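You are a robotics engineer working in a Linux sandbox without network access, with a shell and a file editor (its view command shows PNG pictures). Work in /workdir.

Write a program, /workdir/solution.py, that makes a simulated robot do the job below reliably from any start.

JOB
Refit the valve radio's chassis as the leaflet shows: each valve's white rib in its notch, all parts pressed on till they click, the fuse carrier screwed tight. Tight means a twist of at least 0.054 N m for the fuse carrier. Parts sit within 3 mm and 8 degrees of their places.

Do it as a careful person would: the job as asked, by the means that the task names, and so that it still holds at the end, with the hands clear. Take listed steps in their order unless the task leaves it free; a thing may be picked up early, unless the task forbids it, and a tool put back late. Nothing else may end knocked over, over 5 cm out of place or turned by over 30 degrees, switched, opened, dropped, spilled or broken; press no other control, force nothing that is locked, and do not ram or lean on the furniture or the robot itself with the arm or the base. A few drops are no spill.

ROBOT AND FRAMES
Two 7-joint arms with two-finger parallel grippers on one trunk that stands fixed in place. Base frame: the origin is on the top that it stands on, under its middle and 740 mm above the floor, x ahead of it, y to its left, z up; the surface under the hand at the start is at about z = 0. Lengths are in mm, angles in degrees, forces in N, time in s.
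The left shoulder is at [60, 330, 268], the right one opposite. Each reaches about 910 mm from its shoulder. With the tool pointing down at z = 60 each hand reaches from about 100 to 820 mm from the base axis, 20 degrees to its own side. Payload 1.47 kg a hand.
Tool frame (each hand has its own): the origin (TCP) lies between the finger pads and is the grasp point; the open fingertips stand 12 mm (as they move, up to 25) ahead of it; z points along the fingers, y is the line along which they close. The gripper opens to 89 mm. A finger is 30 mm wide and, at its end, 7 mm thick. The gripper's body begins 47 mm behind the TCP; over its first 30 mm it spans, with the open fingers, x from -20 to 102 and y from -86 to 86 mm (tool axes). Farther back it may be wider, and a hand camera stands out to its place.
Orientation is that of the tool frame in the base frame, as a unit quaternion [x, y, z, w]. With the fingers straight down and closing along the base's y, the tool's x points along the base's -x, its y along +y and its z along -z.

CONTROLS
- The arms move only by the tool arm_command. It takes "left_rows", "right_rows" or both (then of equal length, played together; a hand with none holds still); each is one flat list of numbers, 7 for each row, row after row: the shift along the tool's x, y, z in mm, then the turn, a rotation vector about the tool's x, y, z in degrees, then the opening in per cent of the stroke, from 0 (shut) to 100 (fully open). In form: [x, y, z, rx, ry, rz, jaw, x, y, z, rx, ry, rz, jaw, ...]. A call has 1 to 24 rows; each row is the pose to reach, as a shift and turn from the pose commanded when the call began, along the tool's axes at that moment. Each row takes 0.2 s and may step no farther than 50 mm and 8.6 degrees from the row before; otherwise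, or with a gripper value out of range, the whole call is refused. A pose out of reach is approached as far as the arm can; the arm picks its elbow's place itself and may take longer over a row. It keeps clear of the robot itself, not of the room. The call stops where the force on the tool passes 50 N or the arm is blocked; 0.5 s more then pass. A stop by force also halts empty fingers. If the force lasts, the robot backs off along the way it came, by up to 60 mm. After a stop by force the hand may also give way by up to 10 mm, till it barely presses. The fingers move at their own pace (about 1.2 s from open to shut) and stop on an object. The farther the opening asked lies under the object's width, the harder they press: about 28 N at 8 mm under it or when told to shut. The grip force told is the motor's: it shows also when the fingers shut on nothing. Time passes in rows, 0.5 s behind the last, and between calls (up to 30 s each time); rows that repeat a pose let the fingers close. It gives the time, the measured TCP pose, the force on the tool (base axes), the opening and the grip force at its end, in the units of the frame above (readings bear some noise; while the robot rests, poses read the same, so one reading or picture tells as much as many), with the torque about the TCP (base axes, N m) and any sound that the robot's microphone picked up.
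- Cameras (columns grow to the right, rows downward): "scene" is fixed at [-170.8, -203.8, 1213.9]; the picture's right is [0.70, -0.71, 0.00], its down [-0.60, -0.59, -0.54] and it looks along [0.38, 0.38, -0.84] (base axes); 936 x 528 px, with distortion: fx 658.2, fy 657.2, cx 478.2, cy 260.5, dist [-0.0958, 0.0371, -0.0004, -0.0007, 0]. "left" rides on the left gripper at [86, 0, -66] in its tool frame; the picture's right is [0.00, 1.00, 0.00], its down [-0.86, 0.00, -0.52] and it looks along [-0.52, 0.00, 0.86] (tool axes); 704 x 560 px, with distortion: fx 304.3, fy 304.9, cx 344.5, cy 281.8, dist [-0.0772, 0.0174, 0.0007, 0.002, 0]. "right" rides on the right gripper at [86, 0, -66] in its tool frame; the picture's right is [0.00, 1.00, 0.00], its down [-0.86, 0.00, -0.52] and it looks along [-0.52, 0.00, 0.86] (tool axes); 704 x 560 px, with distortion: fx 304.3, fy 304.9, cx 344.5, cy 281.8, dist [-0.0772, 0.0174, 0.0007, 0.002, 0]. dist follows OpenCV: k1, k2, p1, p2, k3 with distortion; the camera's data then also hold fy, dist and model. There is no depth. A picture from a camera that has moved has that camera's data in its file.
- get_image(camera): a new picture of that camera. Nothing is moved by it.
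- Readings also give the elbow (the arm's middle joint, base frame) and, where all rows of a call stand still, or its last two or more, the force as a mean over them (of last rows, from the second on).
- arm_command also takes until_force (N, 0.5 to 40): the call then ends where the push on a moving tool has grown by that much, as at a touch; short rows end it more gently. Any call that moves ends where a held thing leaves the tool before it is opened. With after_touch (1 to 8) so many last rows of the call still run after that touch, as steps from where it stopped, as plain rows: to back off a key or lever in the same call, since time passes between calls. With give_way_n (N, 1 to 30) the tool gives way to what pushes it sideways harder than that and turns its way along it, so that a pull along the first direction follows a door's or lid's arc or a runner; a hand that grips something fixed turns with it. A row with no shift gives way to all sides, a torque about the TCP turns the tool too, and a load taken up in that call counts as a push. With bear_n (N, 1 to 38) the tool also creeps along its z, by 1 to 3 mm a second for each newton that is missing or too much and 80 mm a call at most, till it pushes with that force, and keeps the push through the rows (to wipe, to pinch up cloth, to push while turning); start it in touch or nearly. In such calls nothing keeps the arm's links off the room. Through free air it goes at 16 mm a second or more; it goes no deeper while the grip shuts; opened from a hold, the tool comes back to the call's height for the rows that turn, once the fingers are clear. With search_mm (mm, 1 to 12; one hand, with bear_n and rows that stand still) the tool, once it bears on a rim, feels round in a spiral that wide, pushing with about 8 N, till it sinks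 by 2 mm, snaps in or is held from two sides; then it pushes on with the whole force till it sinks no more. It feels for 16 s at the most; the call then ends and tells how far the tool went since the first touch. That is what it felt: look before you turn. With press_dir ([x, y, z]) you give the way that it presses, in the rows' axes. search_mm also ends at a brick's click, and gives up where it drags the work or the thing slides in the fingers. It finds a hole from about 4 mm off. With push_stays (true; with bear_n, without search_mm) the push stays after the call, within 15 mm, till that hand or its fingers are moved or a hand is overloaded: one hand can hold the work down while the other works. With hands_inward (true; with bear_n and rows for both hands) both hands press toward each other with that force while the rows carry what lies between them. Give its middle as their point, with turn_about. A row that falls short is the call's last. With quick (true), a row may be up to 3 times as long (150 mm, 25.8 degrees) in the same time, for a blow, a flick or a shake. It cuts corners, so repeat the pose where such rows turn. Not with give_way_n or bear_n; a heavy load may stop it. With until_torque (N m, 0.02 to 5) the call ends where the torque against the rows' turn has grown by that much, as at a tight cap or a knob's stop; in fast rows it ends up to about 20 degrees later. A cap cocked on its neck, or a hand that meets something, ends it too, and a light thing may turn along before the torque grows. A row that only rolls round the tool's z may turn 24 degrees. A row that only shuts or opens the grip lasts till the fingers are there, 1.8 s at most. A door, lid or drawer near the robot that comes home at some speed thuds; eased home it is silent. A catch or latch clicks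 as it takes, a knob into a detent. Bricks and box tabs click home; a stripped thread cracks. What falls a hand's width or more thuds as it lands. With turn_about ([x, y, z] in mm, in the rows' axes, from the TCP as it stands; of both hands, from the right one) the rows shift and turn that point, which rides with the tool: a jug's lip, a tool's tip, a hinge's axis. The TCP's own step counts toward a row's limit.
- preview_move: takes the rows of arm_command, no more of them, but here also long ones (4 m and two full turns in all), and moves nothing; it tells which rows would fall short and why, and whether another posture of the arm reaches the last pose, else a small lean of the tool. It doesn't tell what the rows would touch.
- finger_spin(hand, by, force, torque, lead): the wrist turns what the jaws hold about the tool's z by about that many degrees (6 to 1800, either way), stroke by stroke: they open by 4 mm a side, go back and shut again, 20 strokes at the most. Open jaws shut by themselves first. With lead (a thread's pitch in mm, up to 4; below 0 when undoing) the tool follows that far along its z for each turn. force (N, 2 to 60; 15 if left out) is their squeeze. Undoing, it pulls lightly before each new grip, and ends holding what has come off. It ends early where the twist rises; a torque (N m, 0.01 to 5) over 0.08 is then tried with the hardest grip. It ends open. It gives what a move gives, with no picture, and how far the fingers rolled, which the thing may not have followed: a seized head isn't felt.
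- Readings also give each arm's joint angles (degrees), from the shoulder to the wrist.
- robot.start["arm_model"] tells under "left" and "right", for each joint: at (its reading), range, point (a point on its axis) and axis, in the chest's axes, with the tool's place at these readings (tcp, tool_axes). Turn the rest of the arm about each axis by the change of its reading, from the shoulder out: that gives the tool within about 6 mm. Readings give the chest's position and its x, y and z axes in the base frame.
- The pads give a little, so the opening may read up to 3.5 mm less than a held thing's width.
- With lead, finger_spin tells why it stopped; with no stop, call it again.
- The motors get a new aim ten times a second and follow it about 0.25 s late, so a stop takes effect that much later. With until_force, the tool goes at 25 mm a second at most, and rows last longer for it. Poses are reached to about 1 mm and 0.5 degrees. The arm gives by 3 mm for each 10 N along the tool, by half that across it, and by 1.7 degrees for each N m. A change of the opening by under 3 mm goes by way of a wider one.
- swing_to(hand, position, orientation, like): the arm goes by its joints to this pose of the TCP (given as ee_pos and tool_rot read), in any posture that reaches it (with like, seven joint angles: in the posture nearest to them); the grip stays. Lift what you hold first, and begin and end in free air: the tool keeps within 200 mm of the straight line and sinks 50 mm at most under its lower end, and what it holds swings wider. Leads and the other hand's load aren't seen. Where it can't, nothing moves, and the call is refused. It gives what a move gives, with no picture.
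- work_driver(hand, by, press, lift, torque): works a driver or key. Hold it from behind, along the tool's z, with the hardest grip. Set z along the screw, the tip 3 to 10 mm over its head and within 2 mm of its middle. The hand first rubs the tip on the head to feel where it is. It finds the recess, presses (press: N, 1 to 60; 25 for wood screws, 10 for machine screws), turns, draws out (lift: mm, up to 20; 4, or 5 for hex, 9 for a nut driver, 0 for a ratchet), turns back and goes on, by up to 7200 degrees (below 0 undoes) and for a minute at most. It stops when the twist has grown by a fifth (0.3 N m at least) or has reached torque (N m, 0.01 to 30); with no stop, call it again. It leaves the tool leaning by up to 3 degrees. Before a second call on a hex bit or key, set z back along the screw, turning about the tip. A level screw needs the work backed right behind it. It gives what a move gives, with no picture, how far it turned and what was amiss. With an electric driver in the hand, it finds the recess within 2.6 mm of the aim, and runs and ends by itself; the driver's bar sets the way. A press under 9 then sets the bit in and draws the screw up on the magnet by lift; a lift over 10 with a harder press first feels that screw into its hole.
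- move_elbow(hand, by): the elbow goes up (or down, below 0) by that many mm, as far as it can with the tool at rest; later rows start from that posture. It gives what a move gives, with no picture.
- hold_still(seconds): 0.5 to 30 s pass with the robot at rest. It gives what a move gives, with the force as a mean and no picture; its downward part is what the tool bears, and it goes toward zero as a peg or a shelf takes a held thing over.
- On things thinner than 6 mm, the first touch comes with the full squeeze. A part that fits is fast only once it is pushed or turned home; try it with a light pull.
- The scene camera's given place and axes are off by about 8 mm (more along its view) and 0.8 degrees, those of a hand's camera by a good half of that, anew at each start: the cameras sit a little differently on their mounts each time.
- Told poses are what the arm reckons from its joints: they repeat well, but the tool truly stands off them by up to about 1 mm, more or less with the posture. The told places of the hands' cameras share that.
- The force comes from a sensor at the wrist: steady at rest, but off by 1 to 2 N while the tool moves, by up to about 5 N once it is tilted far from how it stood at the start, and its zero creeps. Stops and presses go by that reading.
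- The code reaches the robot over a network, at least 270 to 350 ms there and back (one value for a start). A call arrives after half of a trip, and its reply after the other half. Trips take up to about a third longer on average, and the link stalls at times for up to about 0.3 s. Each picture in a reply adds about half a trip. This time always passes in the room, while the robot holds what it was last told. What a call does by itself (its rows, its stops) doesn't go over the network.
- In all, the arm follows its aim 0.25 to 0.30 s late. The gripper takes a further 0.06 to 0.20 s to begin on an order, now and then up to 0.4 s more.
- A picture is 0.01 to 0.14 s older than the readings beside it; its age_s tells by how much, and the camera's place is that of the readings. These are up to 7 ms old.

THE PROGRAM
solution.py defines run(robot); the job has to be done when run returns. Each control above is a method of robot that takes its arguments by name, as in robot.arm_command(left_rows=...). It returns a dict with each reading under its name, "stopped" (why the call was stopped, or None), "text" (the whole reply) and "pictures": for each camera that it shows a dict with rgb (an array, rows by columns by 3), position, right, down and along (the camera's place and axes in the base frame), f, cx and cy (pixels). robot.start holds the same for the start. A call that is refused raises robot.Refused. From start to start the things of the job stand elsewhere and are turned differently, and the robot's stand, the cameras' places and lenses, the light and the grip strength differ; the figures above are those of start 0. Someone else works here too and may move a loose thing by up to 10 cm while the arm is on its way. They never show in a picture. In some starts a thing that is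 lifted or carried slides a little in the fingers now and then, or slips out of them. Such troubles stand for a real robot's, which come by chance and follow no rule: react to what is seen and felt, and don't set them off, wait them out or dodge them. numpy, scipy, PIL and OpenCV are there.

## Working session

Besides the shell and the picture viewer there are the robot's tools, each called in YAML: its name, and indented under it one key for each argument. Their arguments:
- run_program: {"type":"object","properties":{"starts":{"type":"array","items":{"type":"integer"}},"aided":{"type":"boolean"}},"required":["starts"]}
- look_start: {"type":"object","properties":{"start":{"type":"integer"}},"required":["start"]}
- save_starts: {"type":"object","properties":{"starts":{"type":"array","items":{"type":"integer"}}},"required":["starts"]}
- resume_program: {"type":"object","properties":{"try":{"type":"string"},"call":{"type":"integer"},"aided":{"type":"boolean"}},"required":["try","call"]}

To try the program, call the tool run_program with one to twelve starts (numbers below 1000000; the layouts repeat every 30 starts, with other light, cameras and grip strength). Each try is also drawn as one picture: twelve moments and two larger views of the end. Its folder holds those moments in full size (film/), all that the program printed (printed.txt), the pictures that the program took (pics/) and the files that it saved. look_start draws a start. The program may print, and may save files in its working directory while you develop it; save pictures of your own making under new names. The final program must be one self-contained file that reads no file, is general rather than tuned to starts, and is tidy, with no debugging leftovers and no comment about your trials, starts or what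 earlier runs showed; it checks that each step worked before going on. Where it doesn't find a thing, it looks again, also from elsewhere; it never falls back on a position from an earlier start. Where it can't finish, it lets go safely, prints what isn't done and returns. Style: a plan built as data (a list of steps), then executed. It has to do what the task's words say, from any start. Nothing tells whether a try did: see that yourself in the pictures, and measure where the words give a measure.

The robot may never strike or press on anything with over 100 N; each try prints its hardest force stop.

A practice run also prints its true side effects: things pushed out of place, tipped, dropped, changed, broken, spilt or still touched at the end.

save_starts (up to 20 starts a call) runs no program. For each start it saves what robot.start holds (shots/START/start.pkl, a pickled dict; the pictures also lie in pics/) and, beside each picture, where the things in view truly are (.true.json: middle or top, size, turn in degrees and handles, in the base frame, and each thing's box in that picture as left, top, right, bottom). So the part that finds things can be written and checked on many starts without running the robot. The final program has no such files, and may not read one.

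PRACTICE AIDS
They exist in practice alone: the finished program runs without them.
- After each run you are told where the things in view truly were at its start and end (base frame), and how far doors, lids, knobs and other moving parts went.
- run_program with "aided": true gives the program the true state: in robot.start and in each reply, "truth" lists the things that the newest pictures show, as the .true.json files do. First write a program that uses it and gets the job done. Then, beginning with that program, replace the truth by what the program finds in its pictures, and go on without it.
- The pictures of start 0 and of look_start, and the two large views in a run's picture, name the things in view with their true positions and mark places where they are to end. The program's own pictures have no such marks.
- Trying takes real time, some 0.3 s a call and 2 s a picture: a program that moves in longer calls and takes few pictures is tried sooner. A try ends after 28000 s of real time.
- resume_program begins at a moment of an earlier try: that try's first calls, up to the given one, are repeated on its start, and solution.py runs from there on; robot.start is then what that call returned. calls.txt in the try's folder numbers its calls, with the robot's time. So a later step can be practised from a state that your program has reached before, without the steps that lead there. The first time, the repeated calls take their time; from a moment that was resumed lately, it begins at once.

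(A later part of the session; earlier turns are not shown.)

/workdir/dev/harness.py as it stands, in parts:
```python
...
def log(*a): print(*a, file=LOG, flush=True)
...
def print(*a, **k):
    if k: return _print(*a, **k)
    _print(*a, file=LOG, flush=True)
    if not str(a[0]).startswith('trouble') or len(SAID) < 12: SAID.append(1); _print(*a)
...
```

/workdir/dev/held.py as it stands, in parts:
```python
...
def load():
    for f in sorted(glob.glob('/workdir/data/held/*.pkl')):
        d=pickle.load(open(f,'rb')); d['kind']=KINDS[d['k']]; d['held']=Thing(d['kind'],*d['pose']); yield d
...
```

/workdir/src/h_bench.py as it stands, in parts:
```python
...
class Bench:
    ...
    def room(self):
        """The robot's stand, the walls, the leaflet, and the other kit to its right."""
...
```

run_program:
  starts: [181,185,187,189,193,197,199,203,206,209]
  aided: true

```text
start 181: the program ran to its end; ended at 1075 s after 498 calls; force stops 0; side effects: none; picture: runs/023_start181/film.png
truly, at the start (base frame, mm): radio chassis middle [340.0, 100.0, 48.0], turned -90.0 degrees; red valve middle [170.0, 408.0, 14.0], turned 129.0 degrees; screening can middle [513.0, -166.0, 32.0], turned -6.0 degrees; gold valve middle [280.0, 411.0, 38.0], turned 11.0 degrees; screening can middle [109.0, -210.0, 32.0], turned 75.0 degrees; screening can middle [215.0, -183.0, 32.0], turned 54.0 degrees; square filter can middle [192.0, 118.0, 26.0], turned 143.0 degrees; square filter can middle [315.0, -257.0, 26.0], turned -102.0 degrees; black valve middle [503.0, 350.0, 48.0], turned -85.0 degrees; silver valve middle [243.0, 311.0, 46.0], turned 94.0 degrees; orange capacitor middle [100.0, -9.0, 29.0], turned 77.0 degrees; orange capacitor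 middle [305.0, -173.0, 29.0], turned -139.0 degrees; fuse carrier middle [481.0, 153.0, 14.0], turned -62.0 degrees; white voltage link middle [380.0, -303.0, 12.0], turned 8.0 degrees; green wave coil middle [328.0, 412.0, 18.0], turned -178.0 degrees; yellow wave coil middle [174.0, 235.0, 18.0], turned -139.0 degrees
truly, at the end (base frame, mm): radio chassis middle [340.0, 100.0, 48.0], turned -90.0 degrees; red valve middle [571.0, -269.0, 38.0], turned -15.0 degrees; screening can middle [513.0, -166.0, 32.0], turned -6.0 degrees; gold valve middle [209.0, 510.0, 38.0], turned -175.0 degrees; screening can middle [109.0, -210.0, 32.0], turned 75.0 degrees; square filter can middle [192.0, 118.0, 26.0], turned 143.0 degrees; square filter can middle [315.0, -257.0, 26.0], turned -102.0 degrees; black valve middle [462.0, 488.0, 19.0], turned -23.0 degrees; silver valve middle [601.0, 480.0, 46.0], turned -39.0 degrees; orange capacitor middle [211.0, -181.0, 29.0], turned -129.0 degrees; white voltage link middle [380.0, -303.0, 12.0], turned 8.0 degrees; green wave coil middle [328.0, 412.0, 18.0], turned -178.0 degrees; yellow wave coil middle [382.0, 211.0, 63.0], turned -93.0 degrees; purple wave coil middle [420.0, 361.0, 11.0], turned 74.0 degrees; brown knob middle [181.0, -23.0, 10.0], turned 121.0 degrees; brown knob middle [408.0, -148.0, 10.0], turned 45.0 degrees
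trouble: the hand does not get down to the black valve
trouble: the purple coil is not seen where it was
trouble: the hand does not get down to the black valve
trouble: the purple coil is not seen where it was
0 of 0 parts are fitted
time 1074.8 cpu 114

start 185: the program ran to its end; ended at 1064 s after 503 calls; force stops 0; side effects: none; picture: runs/023_start185/film.png
truly, at the start (base frame, mm): radio chassis middle [264.0, 145.0, 48.0], turned -91.0 degrees; red valve middle [96.0, 238.0, 38.0], turned 134.0 degrees; screening can middle [72.0, 173.0, 32.0], turned 80.0 degrees; gold valve middle [233.0, 533.0, 38.0], turned -64.0 degrees; screening can middle [403.0, -79.0, 32.0], turned -111.0 degrees; blue valve middle [478.0, 415.0, 38.0], turned -149.0 degrees; screening can middle [416.0, -257.0, 32.0], turned 173.0 degrees; square filter can middle [370.0, -164.0, 26.0], turned -87.0 degrees; square filter can middle [240.0, -189.0, 26.0], turned 95.0 degrees; black valve middle [309.0, 422.0, 48.0], turned -78.0 degrees; silver valve middle [490.0, 487.0, 46.0], turned 97.0 degrees; orange capacitor middle [347.0, -93.0, 29.0], turned 79.0 degrees; orange capacitor middle [299.0, -256.0, 29.0], turned 10.0 degrees; fuse carrier middle [214.0, 459.0, 14.0], turned 8.0 degrees; white voltage link middle [322.0, -205.0, 12.0], turned 138.0 degrees; green wave coil middle [422.0, 184.0, 18.0], turned -179.0 degrees
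truly, at the end (base frame, mm): radio chassis middle [264.0, 145.0, 48.0], turned -91.0 degrees; red valve middle [96.0, 238.0, 38.0], turned 134.0 degrees; screening can middle [323.0, 604.0, 32.0], turned 103.0 degrees; gold valve middle [60.0, 600.0, 38.0], turned 47.0 degrees; screening can middle [449.0, 480.0, 32.0], turned -135.0 degrees; blue valve middle [571.0, 544.0, 38.0], turned -5.0 degrees; screening can middle [416.0, -257.0, 32.0], turned 173.0 degrees; square filter can middle [370.0, -164.0, 26.0], turned -87.0 degrees; square filter can middle [240.0, -189.0, 26.0], turned 95.0 degrees; black valve middle [178.0, 601.0, 49.0], turned 107.0 degrees; silver valve middle [149.0, -151.0, 46.0], turned 144.0 degrees; orange capacitor middle [328.0, 421.0, 29.0], turned 117.0 degrees; orange capacitor middle [299.0, -256.0, 29.0], turned 10.0 degrees; fuse carrier middle [58.0, 470.0, 14.0], turned 7.0 degrees; white voltage link middle [322.0, -205.0, 12.0], turned 138.0 degrees; green wave coil middle [422.0, 184.0, 18.0], turned -179.0 degrees
trouble: the blue valve has slipped out of the fingers
0 of 0 parts are fitted
time 1064.2 cpu 89

start 187: the program ran to its end; ended at 1341 s after 1115 calls; force stops 0; side effects: pressed on wally+ with the arm or base; picture: runs/023_start187/film.png
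truly, at the start (base frame, mm): radio chassis middle [290.0, 100.0, 48.0], turned -90.0 degrees; red valve middle [389.0, 390.0, 38.0], turned 15.0 degrees; screening can middle [48.0, -159.0, 32.0], turned -23.0 degrees; gold valve middle [327.0, 401.0, 38.0], turned -38.0 degrees; screening can middle [321.0, -136.0, 32.0], turned -179.0 degrees; blue valve middle [-14.0, 448.0, 38.0], turned -76.0 degrees; screening can middle [522.0, -172.0, 32.0], turned -21.0 degrees; square filter can middle [136.0, 43.0, 26.0], turned 25.0 degrees; square filter can middle [118.0, -89.0, 26.0], turned 133.0 degrees; black valve middle [218.0, 344.0, 48.0], turned -165.0 degrees; silver valve middle [239.0, 460.0, 46.0], turned -79.0 degrees; orange capacitor middle [415.0, -132.0, 29.0], turned 27.0 degrees; orange capacitor middle [399.0, -219.0, 29.0], turned -147.0 degrees; fuse carrier middle [122.0, 436.0, 14.0], turned 62.0 degrees; white voltage link middle [198.0, -147.0, 12.0], turned -78.0 degrees; green wave coil middle [294.0, 558.0, 18.0], turned -57.0 degrees
truly, at the end (base frame, mm): radio chassis middle [290.0, 100.0, 48.0], turned -90.0 degrees; red valve middle [331.0, 390.0, 14.0], turned 12.0 degrees; screening can middle [48.0, -159.0, 32.0], turned -23.0 degrees; gold valve middle [296.0, 204.0, 60.0], turned -88.0 degrees; screening can middle [180.0, -150.0, 32.0], turned 160.0 degrees; blue valve middle [-14.0, 448.0, 38.0], turned -76.0 degrees; screening can middle [522.0, -172.0, 32.0], turned -21.0 degrees; square filter can middle [136.0, 43.0, 26.0], turned 25.0 degrees; square filter can middle [118.0, -89.0, 26.0], turned 133.0 degrees; black valve middle [466.0, 471.0, 19.0], turned -78.0 degrees; silver valve middle [360.0, -150.0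, 46.0], turned 85.0 degrees; orange capacitor middle [210.0, 541.0, 12.0], turned 54.0 degrees; orange capacitor middle [399.0, -219.0, 29.0], turned -147.0 degrees; white voltage link middle [414.0, 332.0, 12.0], turned -88.0 degrees; green wave coil middle [652.0, 311.0, 11.0], turned -145.0 degrees; yellow wave coil middle [541.0, 486.0, 18.0], turned 35.0 degrees
trouble: the hand does not get down to the black valve
trouble: things round the orange capacitor are not as they were
trouble: the yellow coil is not seen where it was
trouble: the fingers closed to 13.9 mm, not on the white voltage link
trouble: things round the black valve are not as they were
trouble: the yellow coil is not seen where it was
trouble: the fingers closed to 13.9 mm, not on the white voltage link
trouble: there is no free spot for the silver valve
trouble: there is no free spot for the silver valve
trouble: there is no free spot for the silver valve
trouble: there is no free spot for the silver valve
not done: the brown knob at (5, -80) on the chassis
not done: the brown knob at (69, -80) on the chassis
not done: the brown knob at (133, -80) on the chassis
not done: the purple coil at (-58, -62) on the chassis
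not done: the yellow coil at (-103, -62) on the chassis
not done: the green coil at (-148, -62) on the chassis
not done: the fuse carrier at (146, 76) on the chassis
not done: the white voltage link at (109, 76) on the chassis
not done: the orange capacitor at (-12, 75) on the chassis
not done: the orange capacitor at (45, 75) on the chassis
not done: the square filter can at (-75, 12) on the chassis
not done: the square filter can at (45, 12) on the chassis
not done: the blue valve at (105, 12) on the chassis
not done: the gold valve at (-15, 12) on the chassis
not done: the red valve at (-135, 12) on the chassis
not done: the silver valve at (-72, 75) on the chassis
not done: the black valve at (-135, 75) on the chassis
not done: the screening can at (-135, 12) on the chassis
not done: the screening can at (-15, 12) on the chassis
not done: the screening can at (105, 12) on the chassis
0 of 20 parts are fitted
time 1340.9 cpu 142

start 189: the program ran to its end; ended at 1467 s after 836 calls; force stops 0; side effects: pressed on wally+ with the arm or base; picture: runs/023_start189/film.png
truly, at the start (base frame, mm): radio chassis middle [266.0, 69.0, 48.0], turned 6.0 degrees; red valve middle [384.0, 263.0, 38.0], turned 110.0 degrees; screening can middle [570.0, -196.0, 32.0], turned 115.0 degrees; gold valve middle [271.0, 250.0, 38.0], turned -64.0 degrees; screening can middle [178.0, -156.0, 32.0], turned -11.0 degrees; blue valve middle [340.0, 514.0, 38.0], turned 5.0 degrees; screening can middle [367.0, -314.0, 32.0], turned -163.0 degrees; square filter can middle [348.0, -102.0, 26.0], turned -169.0 degrees; square filter can middle [388.0, -240.0, 26.0], turned -102.0 degrees; black valve middle [331.0, 432.0, 48.0], turned -92.0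 degrees; silver valve middle [249.0, 394.0, 46.0], turned 85.0 degrees; orange capacitor middle [519.0, -260.0, 29.0], turned 48.0 degrees; orange capacitor middle [246.0, -209.0, 29.0], turned -22.0 degrees; fuse carrier middle [363.0, 380.0, 14.0], turned 126.0 degrees; white voltage link middle [299.0, -88.0, 12.0], turned -101.0 degrees; yellow wave coil middle [281.0, 303.0, 18.0], turned -35.0 degrees
truly, at the end (base frame, mm): radio chassis middle [266.0, 69.0, 48.0], turned 6.0 degrees; red valve middle [361.0, 270.0, 38.0], turned 112.0 degrees; screening can middle [570.0, -196.0, 32.0], turned 115.0 degrees; gold valve middle [601.0, 420.0, 38.0], turned -159.0 degrees; screening can middle [240.0, 419.0, 32.0], turned -61.0 degrees; blue valve middle [300.0, 510.0, 38.0], turned 6.0 degrees; screening can middle [367.0, -314.0, 32.0], turned -163.0 degrees; square filter can middle [471.0, 521.0, 16.0], turned 119.0 degrees; square filter can middle [388.0, -240.0, 26.0], turned -102.0 degrees; black valve middle [446.0, -299.0, 48.0], turned -91.0 degrees; silver valve middle [150.0, -150.0, 46.0], turned 111.0 degrees; orange capacitor middle [519.0, -260.0, 29.0], turned 48.0 degrees; orange capacitor middle [246.0, -209.0, 29.0], turned -22.0 degrees; white voltage link middle [299.0, -88.0, 12.0], turned -101.0 degrees; yellow wave coil middle [281.0, 303.0, 18.0], turned -35.0 degrees; purple wave coil middle [516.0, 395.0, 18.0], turned 108.0 degrees
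trouble: things round the white voltage link are not as they were
trouble: the hand does not get down to the square filter can
trouble: there is no free spot for the screening can
trouble: the hand does not get down to the square filter can
0 of 0 parts are fitted
time 1467.2 cpu 162

start 193: the program ran to its end; ended at 1196 s after 591 calls; force stops 0; side effects: none; picture: runs/023_start193/film.png
truly, at the start (base frame, mm): radio chassis middle [290.0, 100.0, 48.0], turned -90.0 degrees; red valve middle [428.0, 308.0, 38.0], turned -13.0 degrees; screening can middle [340.0, -142.0, 32.0], turned -90.0 degrees; gold valve middle [411.0, 514.0, 38.0], turned 112.0 degrees; screening can middle [206.0, -254.0, 32.0], turned -89.0 degrees; blue valve middle [338.0, 366.0, 38.0], turned 100.0 degrees; screening can middle [478.0, -192.0, 32.0], turned 82.0 degrees; square filter can middle [119.0, 173.0, 26.0], turned -25.0 degrees; square filter can middle [119.0, -200.0, 26.0], turned -87.0 degrees; black valve middle [276.0, 362.0, 48.0], turned 131.0 degrees; silver valve middle [278.0, 458.0, 46.0], turned 21.0 degrees; orange capacitor middle [435.0, -29.0, 29.0], turned 122.0 degrees; orange capacitor middle [177.0, -196.0, 29.0], turned 4.0 degrees; white voltage link middle [103.0, 45.0, 12.0], turned 52.0 degrees; green wave coil middle [431.0, 422.0, 18.0], turned -13.0 degrees; yellow wave coil middle [37.0, 167.0, 18.0], turned 52.0 degrees
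truly, at the end (base frame, mm): radio chassis middle [290.0, 100.0, 48.0], turned -90.0 degrees; red valve middle [300.0, -121.0, 38.0], turned -180.0 degrees; screening can middle [540.0, 540.0, 32.0], turned -70.0 degrees; gold valve middle [450.0, 569.0, 38.0], turned -45.0 degrees; screening can middle [206.0, -254.0, 32.0], turned -89.0 degrees; blue valve middle [270.0, 570.0, 15.0], turned -131.0 degrees; screening can middle [478.0, -192.0, 32.0], turned 82.0 degrees; square filter can middle [119.0, 173.0, 26.0], turned -25.0 degrees; square filter can middle [119.0, -200.0, 26.0], turned -87.0 degrees; black valve middle [199.0, -107.0, 19.0], turned 55.0 degrees; silver valve middle [357.0, 329.0, 46.0], turned 73.0 degrees; orange capacitor middle [449.0, 480.0, 29.0], turned -130.0 degrees; orange capacitor middle [177.0, -196.0, 29.0], turned 4.0 degrees; white voltage link middle [370.0, 581.0, 12.0], turned 147.0 degrees; green wave coil middle [329.0, -58.0, 56.0], turned -180.0 degrees; yellow wave coil middle [37.0, 167.0, 18.0], turned 52.0 degrees
trouble: the purple coil is not seen where it was
trouble: the hand does not get down to the silver valve
trouble: the purple coil is not seen where it was
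0 of 0 parts are fitted
time 1196.3 cpu 114

start 197: the program crashed; ended at 175 s after 75 calls; force stops 0; side effects: none; picture: runs/023_start197/film.png
truly, at the start (base frame, mm): radio chassis middle [259.0, 40.0, 48.0], turned 178.0 degrees; red valve middle [538.0, 437.0, 38.0], turned 145.0 degrees; screening can middle [559.0, -171.0, 32.0], turned 85.0 degrees; gold valve middle [471.0, 395.0, 38.0], turned 58.0 degrees; screening can middle [337.0, -156.0, 32.0], turned 52.0 degrees; blue valve middle [357.0, 409.0, 38.0], turned 25.0 degrees; screening can middle [115.0, -126.0, 32.0], turned -28.0 degrees; square filter can middle [180.0, -135.0, 26.0], turned 122.0 degrees; square filter can middle [162.0, -260.0, 26.0], turned -175.0 degrees; black valve middle [265.0, 367.0, 48.0], turned -72.0 degrees; silver valve middle [64.0, 221.0, 46.0], turned 154.0 degrees; orange capacitor middle [471.0, -117.0, 29.0], turned 123.0 degrees; orange capacitor middle [477.0, 8.0, 29.0], turned 71.0 degrees; white voltage link middle [467.0, -189.0, 12.0], turned 156.0 degrees; green wave coil middle [458.0, 263.0, 18.0], turned 79.0 degrees; yellow wave coil middle [457.0, 475.0, 18.0], turned 5.0 degrees
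truly, at the end (base frame, mm): radio chassis middle [259.0, 40.0, 48.0], turned 178.0 degrees; red valve middle [538.0, 437.0, 38.0], turned 145.0 degrees; screening can middle [559.0, -171.0, 32.0], turned 85.0 degrees; gold valve middle [471.0, 395.0, 38.0], turned 58.0 degrees; screening can middle [337.0, -156.0, 32.0], turned 52.0 degrees; blue valve middle [357.0, 409.0, 38.0], turned 25.0 degrees; screening can middle [573.0, 488.0, 32.0], turned 36.0 degrees; square filter can middle [180.0, -135.0, 26.0], turned 122.0 degrees; square filter can middle [162.0, -260.0, 26.0], turned -175.0 degrees; black valve middle [265.0, 367.0, 48.0], turned -72.0 degrees; silver valve middle [64.0, 221.0, 46.0], turned 154.0 degrees; orange capacitor middle [471.0, -117.0, 29.0], turned 123.0 degrees; orange capacitor middle [477.0, 8.0, 29.0], turned 71.0 degrees; white voltage link middle [467.0, -189.0, 12.0], turned 156.0 degrees; green wave coil middle [458.0, 263.0, 18.0], turned 79.0 degrees; yellow wave coil middle [457.0, 475.0, 18.0], turned 5.0 degrees
time 173.9 cpu 18
Traceback (most recent call last):
  File "solution.py", line 2593, in run
    try: _run(spy)
         ~~~~^^^^^
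  File "solution.py", line 2022, in run
    execute(fitter)
    ~~~~~~~^^^^^^^^
  File "solution.py", line 2656, in execute
    attempt(F, topple, F, order[i], rng, rng.random() < .2)
    ~~~~~~~^^^^^^^^^^^^^^^^^^^^^^^^^^^^^^^^^^^^^^^^^^^^^^^^
  File "solution.py", line 2002, in attempt
    action(*arguments)
    ~~~~~~^^^^^^^^^^^^
  File "solution.py", line 2642, in topple
    t = true_near(F.robot, kind, LY[-1].middle); log('TOPPLED', kind.name, 'over' if over else '', 'toward %.0f' % bearing(d[:, 2]), h.foot, t)
                                 ~~^^^^
IndexError: list index out of range

start 199: the program crashed; ended at 183 s after 78 calls; force stops 0; side effects: none; picture: runs/023_start199/film.png
truly, at the start (base frame, mm): radio chassis middle [387.0, 309.0, 48.0], turned 89.0 degrees; red valve middle [287.0, 649.0, 38.0], turned 141.0 degrees; screening can middle [498.0, -4.0, 32.0], turned 28.0 degrees; gold valve middle [283.0, 738.0, 38.0], turned -1.0 degrees; screening can middle [156.0, -53.0, 32.0], turned 109.0 degrees; blue valve middle [201.0, 762.0, 38.0], turned -28.0 degrees; screening can middle [426.0, 3.0, 32.0], turned -174.0 degrees; square filter can middle [222.0, 191.0, 26.0], turned -70.0 degrees; square filter can middle [252.0, 14.0, 26.0], turned 57.0 degrees; black valve middle [174.0, 412.0, 48.0], turned 101.0 degrees; silver valve middle [464.0, 543.0, 46.0], turned -170.0 degrees; orange capacitor middle [580.0, 85.0, 29.0], turned 151.0 degrees; orange capacitor middle [594.0, -27.0, 29.0], turned -149.0 degrees; fuse carrier middle [157.0, 650.0, 14.0], turned -70.0 degrees; white voltage link middle [128.0, 191.0, 12.0], turned 26.0 degrees; green wave coil middle [91.0, 595.0, 18.0], turned 45.0 degrees
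truly, at the end (base frame, mm): radio chassis middle [387.0, 309.0, 48.0], turned 89.0 degrees; red valve middle [287.0, 649.0, 38.0], turned 141.0 degrees; screening can middle [498.0, -4.0, 32.0], turned 28.0 degrees; gold valve middle [283.0, 738.0, 38.0], turned -1.0 degrees; screening can middle [156.0, -53.0, 32.0], turned 109.0 degrees; blue valve middle [201.0, 762.0, 38.0], turned -28.0 degrees; screening can middle [23.0, 780.0, 32.0], turned 85.0 degrees; square filter can middle [222.0, 191.0, 26.0], turned -70.0 degrees; square filter can middle [252.0, 14.0, 26.0], turned 57.0 degrees; black valve middle [174.0, 412.0, 48.0], turned 101.0 degrees; silver valve middle [464.0, 543.0, 46.0], turned -170.0 degrees; orange capacitor middle [580.0, 85.0, 29.0], turned 151.0 degrees; orange capacitor middle [594.0, -27.0, 29.0], turned -149.0 degrees; fuse carrier middle [157.0, 650.0, 14.0], turned -70.0 degrees; white voltage link middle [128.0, 191.0, 12.0], turned 26.0 degrees; green wave coil middle [91.0, 595.0, 18.0], turned 45.0 degrees
time 182.4 cpu 19
Traceback (most recent call last):
  File "solution.py", line 2593, in run
    try: _run(spy)
         ~~~~^^^^^
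  File "solution.py", line 2022, in run
    execute(fitter)
    ~~~~~~~^^^^^^^^
  File "solution.py", line 2656, in execute
    attempt(F, topple, F, order[i], rng, rng.random() < .2)
    ~~~~~~~^^^^^^^^^^^^^^^^^^^^^^^^^^^^^^^^^^^^^^^^^^^^^^^^
  File "solution.py", line 2002, in attempt
    action(*arguments)
    ~~~~~~^^^^^^^^^^^^
  File "solution.py", line 2642, in topple
    t = true_near(F.robot, kind, LY[-1].middle); log('TOPPLED', kind.name, 'over' if over else '', 'toward %.0f' % bearing(d[:, 2]), h.foot, t)
                                 ~~^^^^
IndexError: list index out of range

start 203: the program crashed; ended at 175 s after 78 calls; force stops 0; side effects: none; picture: runs/023_start203/film.png
truly, at the start (base frame, mm): radio chassis middle [340.0, 250.0, 48.0], turned -90.0 degrees; red valve middle [504.0, 494.0, 38.0], turned 107.0 degrees; screening can middle [87.0, 54.0, 32.0], turned 122.0 degrees; gold valve middle [195.0, 494.0, 38.0], turned 122.0 degrees; screening can middle [503.0, -24.0, 32.0], turned 174.0 degrees; blue valve middle [291.0, 551.0, 38.0], turned -99.0 degrees; screening can middle [407.0, -135.0, 32.0], turned 85.0 degrees; square filter can middle [190.0, 171.0, 26.0], turned -136.0 degrees; square filter can middle [304.0, -3.0, 26.0], turned 104.0 degrees; black valve middle [171.0, 371.0, 48.0], turned 78.0 degrees; silver valve middle [268.0, 496.0, 46.0], turned 2.0 degrees; orange capacitor middle [590.0, -37.0, 29.0], turned 14.0 degrees; orange capacitor middle [182.0, -30.0, 29.0], turned -166.0 degrees; white voltage link middle [376.0, 32.0, 12.0], turned 47.0 degrees; green wave coil middle [125.0, 202.0, 18.0], turned -156.0 degrees; yellow wave coil middle [507.0, 577.0, 18.0], turned -74.0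 degrees
truly, at the end (base frame, mm): radio chassis middle [340.0, 250.0, 48.0], turned -90.0 degrees; red valve middle [504.0, 494.0, 38.0], turned 107.0 degrees; screening can middle [429.0, 0.0, 32.0], turned 152.0 degrees; gold valve middle [195.0, 494.0, 38.0], turned 122.0 degrees; screening can middle [503.0, -24.0, 32.0], turned 174.0 degrees; blue valve middle [291.0, 551.0, 38.0], turned -99.0 degrees; screening can middle [407.0, -135.0, 32.0], turned 85.0 degrees; square filter can middle [190.0, 171.0, 26.0], turned -136.0 degrees; square filter can middle [304.0, -3.0, 26.0], turned 104.0 degrees; black valve middle [171.0, 371.0, 48.0], turned 78.0 degrees; silver valve middle [268.0, 496.0, 46.0], turned 2.0 degrees; orange capacitor middle [590.0, -37.0, 29.0], turned 14.0 degrees; orange capacitor middle [182.0, -30.0, 29.0], turned -166.0 degrees; white voltage link middle [376.0, 32.0, 12.0], turned 47.0 degrees; green wave coil middle [125.0, 202.0, 18.0], turned -156.0 degrees; yellow wave coil middle [507.0, 577.0, 18.0], turned -74.0 degrees
trouble: things round the gold valve are not as they were
time 174.7 cpu 19
Traceback (most recent call last):
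  File "solution.py", line 2593, in run
    try: _run(spy)
         ~~~~^^^^^
  File "solution.py", line 2022, in run
    execute(fitter)
    ~~~~~~~^^^^^^^^
  File "solution.py", line 2656, in execute
    attempt(F, topple, F, order[i], rng, rng.random() < .2)
    ~~~~~~~^^^^^^^^^^^^^^^^^^^^^^^^^^^^^^^^^^^^^^^^^^^^^^^^
  File "solution.py", line 2002, in attempt
    action(*arguments)
    ~~~~~~^^^^^^^^^^^^
  File "solution.py", line 2642, in topple
    t = true_near(F.robot, kind, LY[-1].middle); log('TOPPLED', kind.name, 'over' if over else '', 'toward %.0f' % bearing(d[:, 2]), h.foot, t)
                                 ~~^^^^
IndexError: list index out of range

start 206: the program ran to its end; ended at 1197 s after 552 calls; force stops 0; side effects: none; picture: runs/023_start206/film.png
truly, at the start (base frame, mm): radio chassis middle [363.0, 461.0, 48.0], turned -89.0 degrees; red valve middle [229.0, 874.0, 38.0], turned -55.0 degrees; screening can middle [440.0, 94.0, 32.0], turned 174.0 degrees; gold valve middle [274.0, 685.0, 38.0], turned -18.0 degrees; screening can middle [124.0, 128.0, 32.0], turned 126.0 degrees; blue valve middle [565.0, 892.0, 38.0], turned -147.0 degrees; screening can middle [644.0, 146.0, 32.0], turned -105.0 degrees; square filter can middle [278.0, 106.0, 26.0], turned 14.0 degrees; square filter can middle [347.0, 93.0, 26.0], turned -47.0 degrees; black valve middle [435.0, 785.0, 48.0], turned 89.0 degrees; silver valve middle [245.0, 752.0, 46.0], turned -126.0 degrees; orange capacitor middle [260.0, 168.0, 29.0], turned 56.0 degrees; orange capacitor middle [437.0, 205.0, 29.0], turned -98.0 degrees; fuse carrier middle [573.0, 775.0, 14.0], turned 156.0 degrees; white voltage link middle [228.0, 41.0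, 12.0], turned 21.0 degrees; green wave coil middle [154.0, 436.0, 18.0], turned -60.0 degrees
truly, at the end (base frame, mm): radio chassis middle [363.0, 461.0, 48.0], turned -89.0 degrees; red valve middle [420.0, 751.0, 38.0], turned 111.0 degrees; screening can middle [72.0, 752.0, 32.0], turned -53.0 degrees; gold valve middle [90.0, 630.0, 14.0], turned -97.0 degrees; screening can middle [124.0, 128.0, 32.0], turned 126.0 degrees; blue valve middle [120.0, 870.0, 38.0], turned 33.0 degrees; screening can middle [644.0, 146.0, 32.0], turned -105.0 degrees; square filter can middle [278.0, 106.0, 26.0], turned 14.0 degrees; square filter can middle [347.0, 93.0, 26.0], turned -47.0 degrees; black valve middle [182.0, 743.0, 48.0], turned -160.0 degrees; silver valve middle [216.0, 714.0, 17.0], turned 179.0 degrees; orange capacitor middle [260.0, 168.0, 29.0], turned 56.0 degrees; orange capacitor middle [420.0, 150.0, 29.0], turned -151.0 degrees; fuse carrier middle [570.0, 89.0, 14.0], turned 23.0 degrees; white voltage link middle [343.0, 706.0, 12.0], turned -44.0 degrees; yellow wave coil middle [69.0, 526.0, 18.0], turned 124.0 degrees
trouble: the silver valve is not seen where it was
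trouble: the purple coil is not seen where it was
trouble: the purple coil is not seen where it was
trouble: things round the silver valve are not as they were
trouble: things round the gold valve are not as they were
0 of 0 parts are fitted
time 1197.0 cpu 96

start 209: the program ran to its end; ended at 1070 s after 508 calls; force stops 0; side effects: none; picture: runs/023_start209/film.png
truly, at the start (base frame, mm): radio chassis middle [353.0, 5.0, 48.0], turned -93.0 degrees; red valve middle [495.0, 237.0, 38.0], turned -167.0 degrees; screening can middle [163.0, -78.0, 32.0], turned 79.0 degrees; gold valve middle [355.0, 261.0, 38.0], turned 73.0 degrees; screening can middle [561.0, -328.0, 32.0], turned 121.0 degrees; blue valve middle [534.0, 446.0, 38.0], turned 104.0 degrees; screening can middle [331.0, -405.0, 32.0], turned 60.0 degrees; square filter can middle [299.0, -303.0, 26.0], turned 142.0 degrees; square filter can middle [419.0, -263.0, 26.0], turned 1.0 degrees; black valve middle [298.0, 256.0, 48.0], turned -5.0 degrees; orange capacitor middle [473.0, -272.0, 29.0], turned -26.0 degrees; orange capacitor middle [197.0, -217.0, 29.0], turned 135.0 degrees; fuse carrier middle [339.0, 327.0, 14.0], turned -8.0 degrees; white voltage link middle [355.0, -296.0, 12.0], turned 174.0 degrees; green wave coil middle [576.0, 271.0, 18.0], turned -74.0 degrees; yellow wave coil middle [59.0, 228.0, 18.0], turned 177.0 degrees
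truly, at the end (base frame, mm): radio chassis middle [353.0, 5.0, 48.0], turned -93.0 degrees; red valve middle [300.0, 300.0, 38.0], turned -123.0 degrees; screening can middle [510.0, 330.0, 32.0], turned -75.0 degrees; gold valve middle [90.0, -180.0, 38.0], turned 97.0 degrees; screening can middle [561.0, -328.0, 32.0], turned 121.0 degrees; blue valve middle [601.0, 420.0, 14.0], turned -126.0 degrees; screening can middle [331.0, -405.0, 32.0], turned 60.0 degrees; square filter can middle [299.0, -303.0, 26.0], turned 142.0 degrees; square filter can middle [419.0, -263.0, 26.0], turned 1.0 degrees; black valve middle [150.0, -50.0, 19.0], turned 111.0 degrees; silver valve middle [510.0, -390.0, 16.0], turned 172.0 degrees; orange capacitor middle [473.0, -272.0, 29.0], turned -26.0 degrees; orange capacitor middle [180.0, 91.0, 13.0], turned 74.0 degrees; fuse carrier middle [604.0, 323.0, 14.0], turned -78.0 degrees; white voltage link middle [361.0, 240.0, 7.0], turned -109.0 degrees; green wave coil middle [576.0, 271.0, 18.0], turned -74.0 degrees
trouble: the purple coil is not seen where it was
trouble: things round the red valve are not as they were
trouble: the purple coil is not seen where it was
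0 of 0 parts are fitted
time 1069.9 cpu 106
```

```bash
cd /workdir; grep -c REFUSED runs/023_*/log.txt; for r in 187 189; do grep "SURVEY" runs/023_start$r/log.txt | cut -c1-200; grep -n "DEVIATES\|stopped\|blocked" runs/023_start$r/log.txt | cut -c1-220 | head -12; python3 - <<E
import re
for l in open('/workdir/runs/023_start$r/log.txt'):
    m=re.search(r'F \[([^\]]*)\]',l)
    if m and ' swing' in l and max(abs(float(x)) for x in m.group(1).split())>4: print(l[:200].rstrip())
E
done; python3 -c "
import json; R=json.load(open('/workdir/dev/room.json')); print(R['7'],R['9'])"; grep -h "NOGRIP\|STOOD" runs/023_*/log.txt | sed "s/{'name.*centre'://; s/'size.*'yaw/yaw/; s/, 'foot.*//" | cut -c1-120
```

```text
runs/023_start181/log.txt:9
runs/023_start185/log.txt:0
runs/023_start187/log.txt:600
runs/023_start189/log.txt:202
runs/023_start193/log.txt:18
runs/023_start197/log.txt:0
runs/023_start199/log.txt:0
runs/023_start203/log.txt:0
runs/023_start206/log.txt:0
runs/023_start209/log.txt:0
SURVEY 106.5 chassis [289.3  99.8  -0.1 270.0] leaflet [450.0  89.0   0.0] edges [682.0 681.0] True stock 311111221111131 cpu 15
20:   23 swing r 59.2  [289.1  94.4 286.3] F [ 0.3  0.1 -0.1] M -0.02 0.04 0.01 o 88.7 0.1  DEVIATES [-23.4  -0.0  23.5  -0.0  -0.4   0.0   0.2]
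163:   154 arm_c l 333.8  [544.3 481.1 177.1] F [ 0.1 -0.9 -0.4] M 0.08 0.03 -0.05 o 21.2 27.7 the arm was blocked (hand on something o the left wrist leant on something, up to 374 N hardest press of base, trunk or arm s
164:   155 arm_c l 337.9 {'until_force': 4} [558.7 480.9 112.2] F [-0.1 -0.9 -0.6] M 0.08 0.01 -0.04 o 21.2 28.1 the arm was blocked (hand on something o the left wrist leant on something, up to 57 N hardest press of bas
SURVEY 136.3 chassis [265.7  68.5   0.1   6.2] leaflet [492.0  64.0   3.5] edges [732.0 632.0] True stock 311111221111131 cpu 16
70:   71 arm_c l 167.4  [483.0 494.4 186.0] F [0.4 0.1 0.2] M 0.04 0.05 -0.03 o 30.7 27.5 the arm was blocked; the commanded pose  the left wrist leant on something, up to 24 N stops so far: 1
72:   73 arm_c l 174.0 {'until_force': 4} [482.4 503.8  80.6] F [ 0.4 -0.1  0.3] M 0.07 0.05 -0.03 o 30.7 28.0 the arm was blocked; the commanded pose  the left wrist leant on something, up to 27 N stops so far: 2
200:   189 arm_c l 417.6  [547.2 391.0 179.6] F [ 0.7 -0.1 -0.8] M 0.0 0.17 0.06 o 21.2 27.7 the arm was blocked (hand on something o the left wrist leant on something, up to 290 N hardest press of base, trunk or arm so 
202:   191 arm_c l 423.0 {'until_force': 4} [560.7 390.6 108.7] F [ 0.6 -0.2 -0.7] M 0.0 0.14 0.06 o 21.2 28.0 the arm was blocked (hand on something o the left wrist leant on something, up to 56 N hardest press of base,
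{'leaf': [453.0, 85.83023645104224, 0.0], 'edge': 681.8302364510423, 'back': 685.0} {'leaf': [492.0, 64.32908269228551, 3.0], 'edge': 632.3290826922855, 'back': 720.0}
STOOD red valve pitch 105  [210.0, -180.0, 14.0], yaw': -164.0, 'tilt': 90
STOOD gold valve pitch 45  [209.0, 510.0, 38.0], yaw': -175.0, 'tilt': 0
NOGRIP fuse carrier [207.0 636.0  10.0]
STOOD orange capacitor pitch 90  [600.0, 450.0, 12.0], yaw': 148.0, 'tilt': 90
STOOD screening can pitch 60  [60.0, -150.0, 32.0], yaw': 158.0, 'tilt': 0
STOOD silver valve pitch 90  [300.0, 540.0, 16.0], yaw': -139.0, 'tilt': 90
NOGRIP fuse carrier [207.0 636.0  10.0]
STOOD red valve pitch 38  [571.0, -269.0, 38.0], yaw': -15.0, 'tilt': 180
STOOD orange capacitor pitch 45  [211.0, -181.0, 29.0], yaw': -129.0, 'tilt': 0
STOOD silver valve pitch 53  [601.0, 480.0, 46.0], yaw': -39.0, 'tilt': 0
NOGRIP purple coil [269.3  96.5  12.0]
STOOD orange capacitor pitch 45  [328.0, 421.0, 29.0], yaw': 117.0, 'tilt': 0
STOOD silver valve pitch 53  [149.0, -151.0, 46.0], yaw': 144.0, 'tilt': 0
STOOD gold valve pitch 90  [179.0, 570.0, 14.0], yaw': 63.0, 'tilt': 90
STOOD black valve pitch 90  [448.0, 603.0, 19.0], yaw': -133.0, 'tilt': 83
STOOD screening can pitch 53  [449.0, 480.0, 32.0], yaw': -135.0, 'tilt': 0
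NOGRIP purple coil [269.3  96.5  12.0]
STOOD blue valve pitch 45  [571.0, 544.0, 38.0], yaw': -5.0, 'tilt': 0
STOOD gold valve pitch 53  [60.0, 600.0, 38.0], yaw': 47.0, 'tilt': 0
STOOD black valve pitch 53  [178.0, 601.0, 49.0], yaw': 107.0, 'tilt': 17
STOOD silver valve pitch 90  [300.0, -151.0, 17.0], yaw': -63.0, 'tilt': 90
NOGRIP gold valve [296.0 204.0  60.0]
STOOD red valve pitch 90  [331.0, 390.0, 14.0], yaw': 12.0, 'tilt': 90
STOOD screening can pitch 38  [180.0, -150.0, 32.0], yaw': 160.0, 'tilt': 0
NOGRIP green coil [652.0 311.0  11.0]
STOOD orange capacitor pitch 60  [210.0, 541.0, 12.0], yaw': 54.0, 'tilt': 90
NOGRIP gold valve [296.0 204.0  60.0]
NOGRIP green coil [652.0 311.0  11.0]
STOOD black valve pitch 90  [210.0, -120.0, 19.0], yaw': -72.0, 'tilt': 85
STOOD blue valve pitch 53  [300.0, 510.0, 38.0], yaw': 6.0, 'tilt': 0
STOOD gold valve pitch 60  [601.0, 420.0, 38.0], yaw': -159.0, 'tilt': 0
STOOD fuse carrier pitch 38  [420.0, 360.0, 14.0], yaw': 175.0, 'tilt': 180
STOOD green coil pitch 60  [360.0, 360.0, 18.0], yaw': 151.0, 'tilt': 0
STOOD silver valve pitch 90  [361.0, -90.0, 16.0], yaw': 125.0, 'tilt': 90
STOOD red valve pitch 90  [601.0, 510.0, 15.0], yaw': 108.0, 'tilt': 90
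STOOD black valve pitch 30  [446.0, -299.0, 48.0], yaw': -91.0, 'tilt': 0
STOOD silver valve pitch 60  [150.0, -150.0, 46.0], yaw': 111.0, 'tilt': 0
STOOD red valve pitch 60  [361.0, 270.0, 38.0], yaw': 112.0, 'tilt': 0
STOOD screening can pitch 53  [540.0, 540.0, 32.0], yaw': -70.0, 'tilt': 0
STOOD fuse carrier pitch 90  [330.0, -180.0, 9.0], yaw': 163.0, 'tilt': 91
STOOD orange capacitor pitch 38  [449.0, 480.0, 29.0], yaw': -130.0, 'tilt': 0
STOOD red valve pitch 90  [541.0, 449.0, 14.0], yaw': -31.0, 'tilt': 91
STOOD gold valve pitch 53  [450.0, 569.0, 38.0], yaw': -45.0, 'tilt': 0
STOOD blue valve pitch 90  [270.0, 570.0, 15.0], yaw': -131.0, 'tilt': 90
NOGRIP green coil [322.0 -56.0  56.0]
NOGRIP black valve [ 198.0 -107.0   19.0]
NOGRIP green coil [322.0 -56.0  56.0]
STOOD silver valve pitch 53  [357.0, 329.0, 46.0], yaw': 73.0, 'tilt': 0
NOGRIP black valve [ 199.0 -107.0   19.0]
STOOD fuse carrier pitch 90  [269.0, -181.0, 9.0], yaw': 68.0, 'tilt': 91
STOOD red valve pitch 45  [300.0, -121.0, 38.0], yaw': -180.0, 'tilt': 0
STOOD black valve pitch 60  [182.0, 743.0, 48.0], yaw': -160.0, 'tilt': 0
STOOD blue valve pitch 90  [120.0, 869.0, 14.0], yaw': 84.0, 'tilt': 90
STOOD fuse carrier pitch 90  [420.0, 751.0, 9.0], yaw': 49.0, 'tilt': 91
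STOOD red valve pitch 75  [270.0, 870.0, 14.0], yaw': 67.0, 'tilt': 90
STOOD gold valve pitch 105  [90.0, 630.0, 14.0], yaw': -97.0, 'tilt': 90
STOOD orange capacitor pitch 38  [420.0, 150.0, 29.0], yaw': -151.0, 'tilt': 0
STOOD blue valve pitch 45  [120.0, 870.0, 38.0], yaw': 33.0, 'tilt': 0
STOOD fuse carrier pitch 38  [570.0, 89.0, 14.0], yaw': 23.0, 'tilt': 0
STOOD red valve pitch 53  [420.0, 751.0, 38.0], yaw': 111.0, 'tilt': 0
STOOD gold valve pitch 53  [90.0, -180.0, 38.0], yaw': 97.0, 'tilt': 0
STOOD white voltage link pitch 90  [479.0, 453.0, 7.0], yaw': -179.0, 'tilt': 90
STOOD screening can pitch 45  [510.0, 330.0, 32.0], yaw': -75.0, 'tilt': 180
NOGRIP black valve [150.0 -50.0  19.0]
STOOD orange capacitor pitch 90  [180.0, 91.0, 13.0], yaw': 74.0, 'tilt': 90
STOOD silver valve pitch 90  [510.0, -390.0, 16.0], yaw': 172.0, 'tilt': 90
STOOD blue valve pitch 90  [601.0, 420.0, 14.0], yaw': -126.0, 'tilt': 90
NOGRIP black valve [150.0 -50.0  19.0]
STOOD red valve pitch 38  [300.0, 300.0, 38.0], yaw': -123.0, 'tilt': 0
STOOD white voltage link pitch 90  [361.0, 240.0, 7.0], yaw': -109.0, 'tilt': 90
```

```bash
cd /workdir; sed -n 159,168p runs/023_start187/log.txt | cut -c1-420; echo; sed -n 66,73p runs/023_start189/log.txt | cut -c1-330;  sed -n 196,203p runs/023_start189/log.txt | cut -c1-330; grep -n -B3 -A3 -m1 REFUSED runs/023_start187/log.txt | cut -c1-200; grep -n -B3 -A3 -m1 REFUSED runs/023_start189/log.txt | cut -c1-200; sed -n 150,156p runs/023_start187/calls.txt | cut -c1-300
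```

```text
   150 arm_c l 325.4  [219.0 536.5  38.1] F [ 0.4 -0.4  0.3] M 0.05 0.04 0.0 o 21.2 27.7 
   151 arm_c l 327.8  [218.9 536.1 170.0] F [ 0.5 -0.3  0.1] M 0.03 0.07 0.0 o 21.2 28.1 
   152 swing l 330.0  [570.9 479.9 169.8] F [ 0.2 -0.6  0.1] M 0.08 0.03 0.0 o 21.2 27.9 
   153 look l chassis 0/0  held true-est(tool) no truth cpu 0.4
   154 arm_c l 333.8  [544.3 481.1 177.1] F [ 0.1 -0.9 -0.4] M 0.08 0.03 -0.05 o 21.2 27.7 the arm was blocked (hand on something o the left wrist leant on something, up to 374 N hardest press of base, trunk or arm so far: 371 N stops so far: 1
   155 arm_c l 337.9 {'until_force': 4} [558.7 480.9 112.2] F [-0.1 -0.9 -0.6] M 0.08 0.01 -0.04 o 21.2 28.1 the arm was blocked (hand on something o the left wrist leant on something, up to 57 N hardest press of base, trunk or arm so far: 371 N stops so far: 2
   156 arm_c l 340.6  [558.7 480.7 111.8] F [-0.1 -0.8 -0.7] M 0.08 0.03 -0.04 o 69.6 0.0  the left wrist leant on something, up to 14 N hardest press of base, trunk or arm so far: 371 N stops so far: 2
   157 arm_c l 342.1  [558.3 481.2 169.1] F [ 0.2 -1.0 -0.7] M 0.1 0.08 -0.05 o 69.6 0.1  hardest press of base, trunk or arm so far: 371 N stops so far: 2
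   158 arm_c l 343.8  [558.1 480.7 169.6] F [ 0.3 -0.4 -0.5] M 0.05 0.05 0.0 o 69.6 0.1  the left wrist leant on something, up to 5 N hardest press of base, trunk or arm so far: 371 N stops so far: 2
   159 look l chassis 0/0   cpu 0.4

   67 swing l 160.9  [480.5 510.7 186.7] F [ 0.0 -0.3 -0.5] M 0.05 0.0 0.01 o 30.7 28.5 
   68 swing l 162.3  [480.7 509.8 277.2] F [ 0.3 -0.1 -0.2] M 0.02 0.06 -0.01 o 30.7 27.9 
   69 swing l 163.7  [480.0 510.3 187.2] F [ 0.8 -0.6 -0.1] M 0.12 0.11 0.02 o 30.7 28.1 
   70 look l chassis 0/0  held true-est(tool) [-1.6 -0.1 -0.4] yaw 0.2 tilt 0 cpu 0.4
   71 arm_c l 167.4  [483.0 494.4 186.0] F [0.4 0.1 0.2] M 0.04 0.05 -0.03 o 30.7 27.5 the arm was blocked; the commanded pose  the left wrist leant on something, up to 24 N stops so far: 1
   72 look l chassis 0/15  held true-est(tool) [-0.6 -0.2  0.6] yaw 0.0 tilt 30 cpu 0.5
   73 arm_c l 174.0 {'until_force': 4} [482.4 503.8  80.6] F [ 0.4 -0.1  0.3] M 0.07 0.05 -0.03 o 30.7 28.0 the arm was blocked; the commanded pose  the left wrist leant on something, up to 27 N stops so far: 2
   74 arm_c l 176.4  [482.6 503.9  80.8] F [ 0.5 -0.1  0.8] M 0.09 0.1 -0.04 o 69.9 0.1  the left wrist leant on something, up to 5 N stops so far: 2
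   185 swing l 409.8  [569.0 390.6 170.2] F [ 0.4  0.2 -0.4] M -0.02 0.06 0.02 o 21.2 27.5  stops so far: 2
   186 swing l 411.9  [569.2 391.2 259.6] F [ 0.5 -0.3 -0.4] M 0.04 0.08 0.02 o 21.2 28.0  stops so far: 2
   187 swing l 413.3  [569.8 389.9 169.9] F [ 0.2 -0.1 -0.4] M 0.02 0.06 0.02 o 21.2 27.9  stops so far: 2
   188 look l chassis 0/0  held true-est(tool) [-0.9 -0.4 -0.3]  tilt 0 cpu 0.4
   189 arm_c l 417.6  [547.2 391.0 179.6] F [ 0.7 -0.1 -0.8] M 0.0 0.17 0.06 o 21.2 27.7 the arm was blocked (hand on something o the left wrist leant on something, up to 290 N hardest press of base, trunk or arm so far: 287 N stops so far: 3
   190 look l chassis 0/20  held true-est(tool) [-0.6 -0.2  0.7]  tilt 44 cpu 0.6
   191 arm_c l 423.0 {'until_force': 4} [560.7 390.6 108.7] F [ 0.6 -0.2 -0.7] M 0.0 0.14 0.06 o 21.2 28.0 the arm was blocked (hand on something o the left wrist leant on something, up to 56 N hardest press of base, trunk or arm so far: 287 N stops so far: 4
   192 arm_c l 425.7  [560.9 390.8 108.6] F [ 0.4 -0.4 -0.9] M 0.02 0.15 0.03 o 69.9 0.0  the left wrist leant on something, up to 11 N hardest press of base, trunk or arm so far: 287 N stops so far: 4
467-   420 arm_c r 903.2  [ 307.1 -148.0   30.4] F [2.0 0.2 1.2] M -0.07 0.3 0.09 o 32.5 28.2  hardest press of base, trunk or arm so far: 371 N stops so far: 2
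468-   421 arm_c r 905.5  [ 306.3 -147.5  162.2] F [1.5 0.2 0.8] M -0.09 0.25 0.04 o 32.5 27.9  hardest press of base, trunk or arm so far: 371 N stops so far: 2
469-== set down
470:   REFUSED swing_to it found no way there; nothing moved
471-   REFUSED swing_to it found no way there; nothing moved
472-   REFUSED swing_to it found no way there; nothing moved
473-   REFUSED swing_to it found no way there; nothing moved
407-   380 arm_c l 829.4  [157.0 111.4  84.3] F [0.8 0.0 1.1] M 0.1 0.11 -0.06 o 37.7 27.4  hardest press of base, trunk or arm so far: 287 N stops so far: 4
408-   381 arm_c l 831.3  [157.7 111.1 168.0] F [1.1 0.0 0.5] M 0.11 0.15 -0.08 o 37.7 27.9  hardest press of base, trunk or arm so far: 287 N stops so far: 4
409-== set down
410:   REFUSED swing_to it found no way there; nothing moved
411-   REFUSED swing_to it found no way there; nothing moved
412-   REFUSED swing_to it found no way there; nothing moved
413-   REFUSED swing_to it found no way there; nothing moved
150 325.4 s arm_command
151 327.8 s arm_command
152 330.0 s swing_to
153 330.3 s get_image
154 333.8 s arm_command
155 337.9 s arm_command
156 340.6 s arm_command
```

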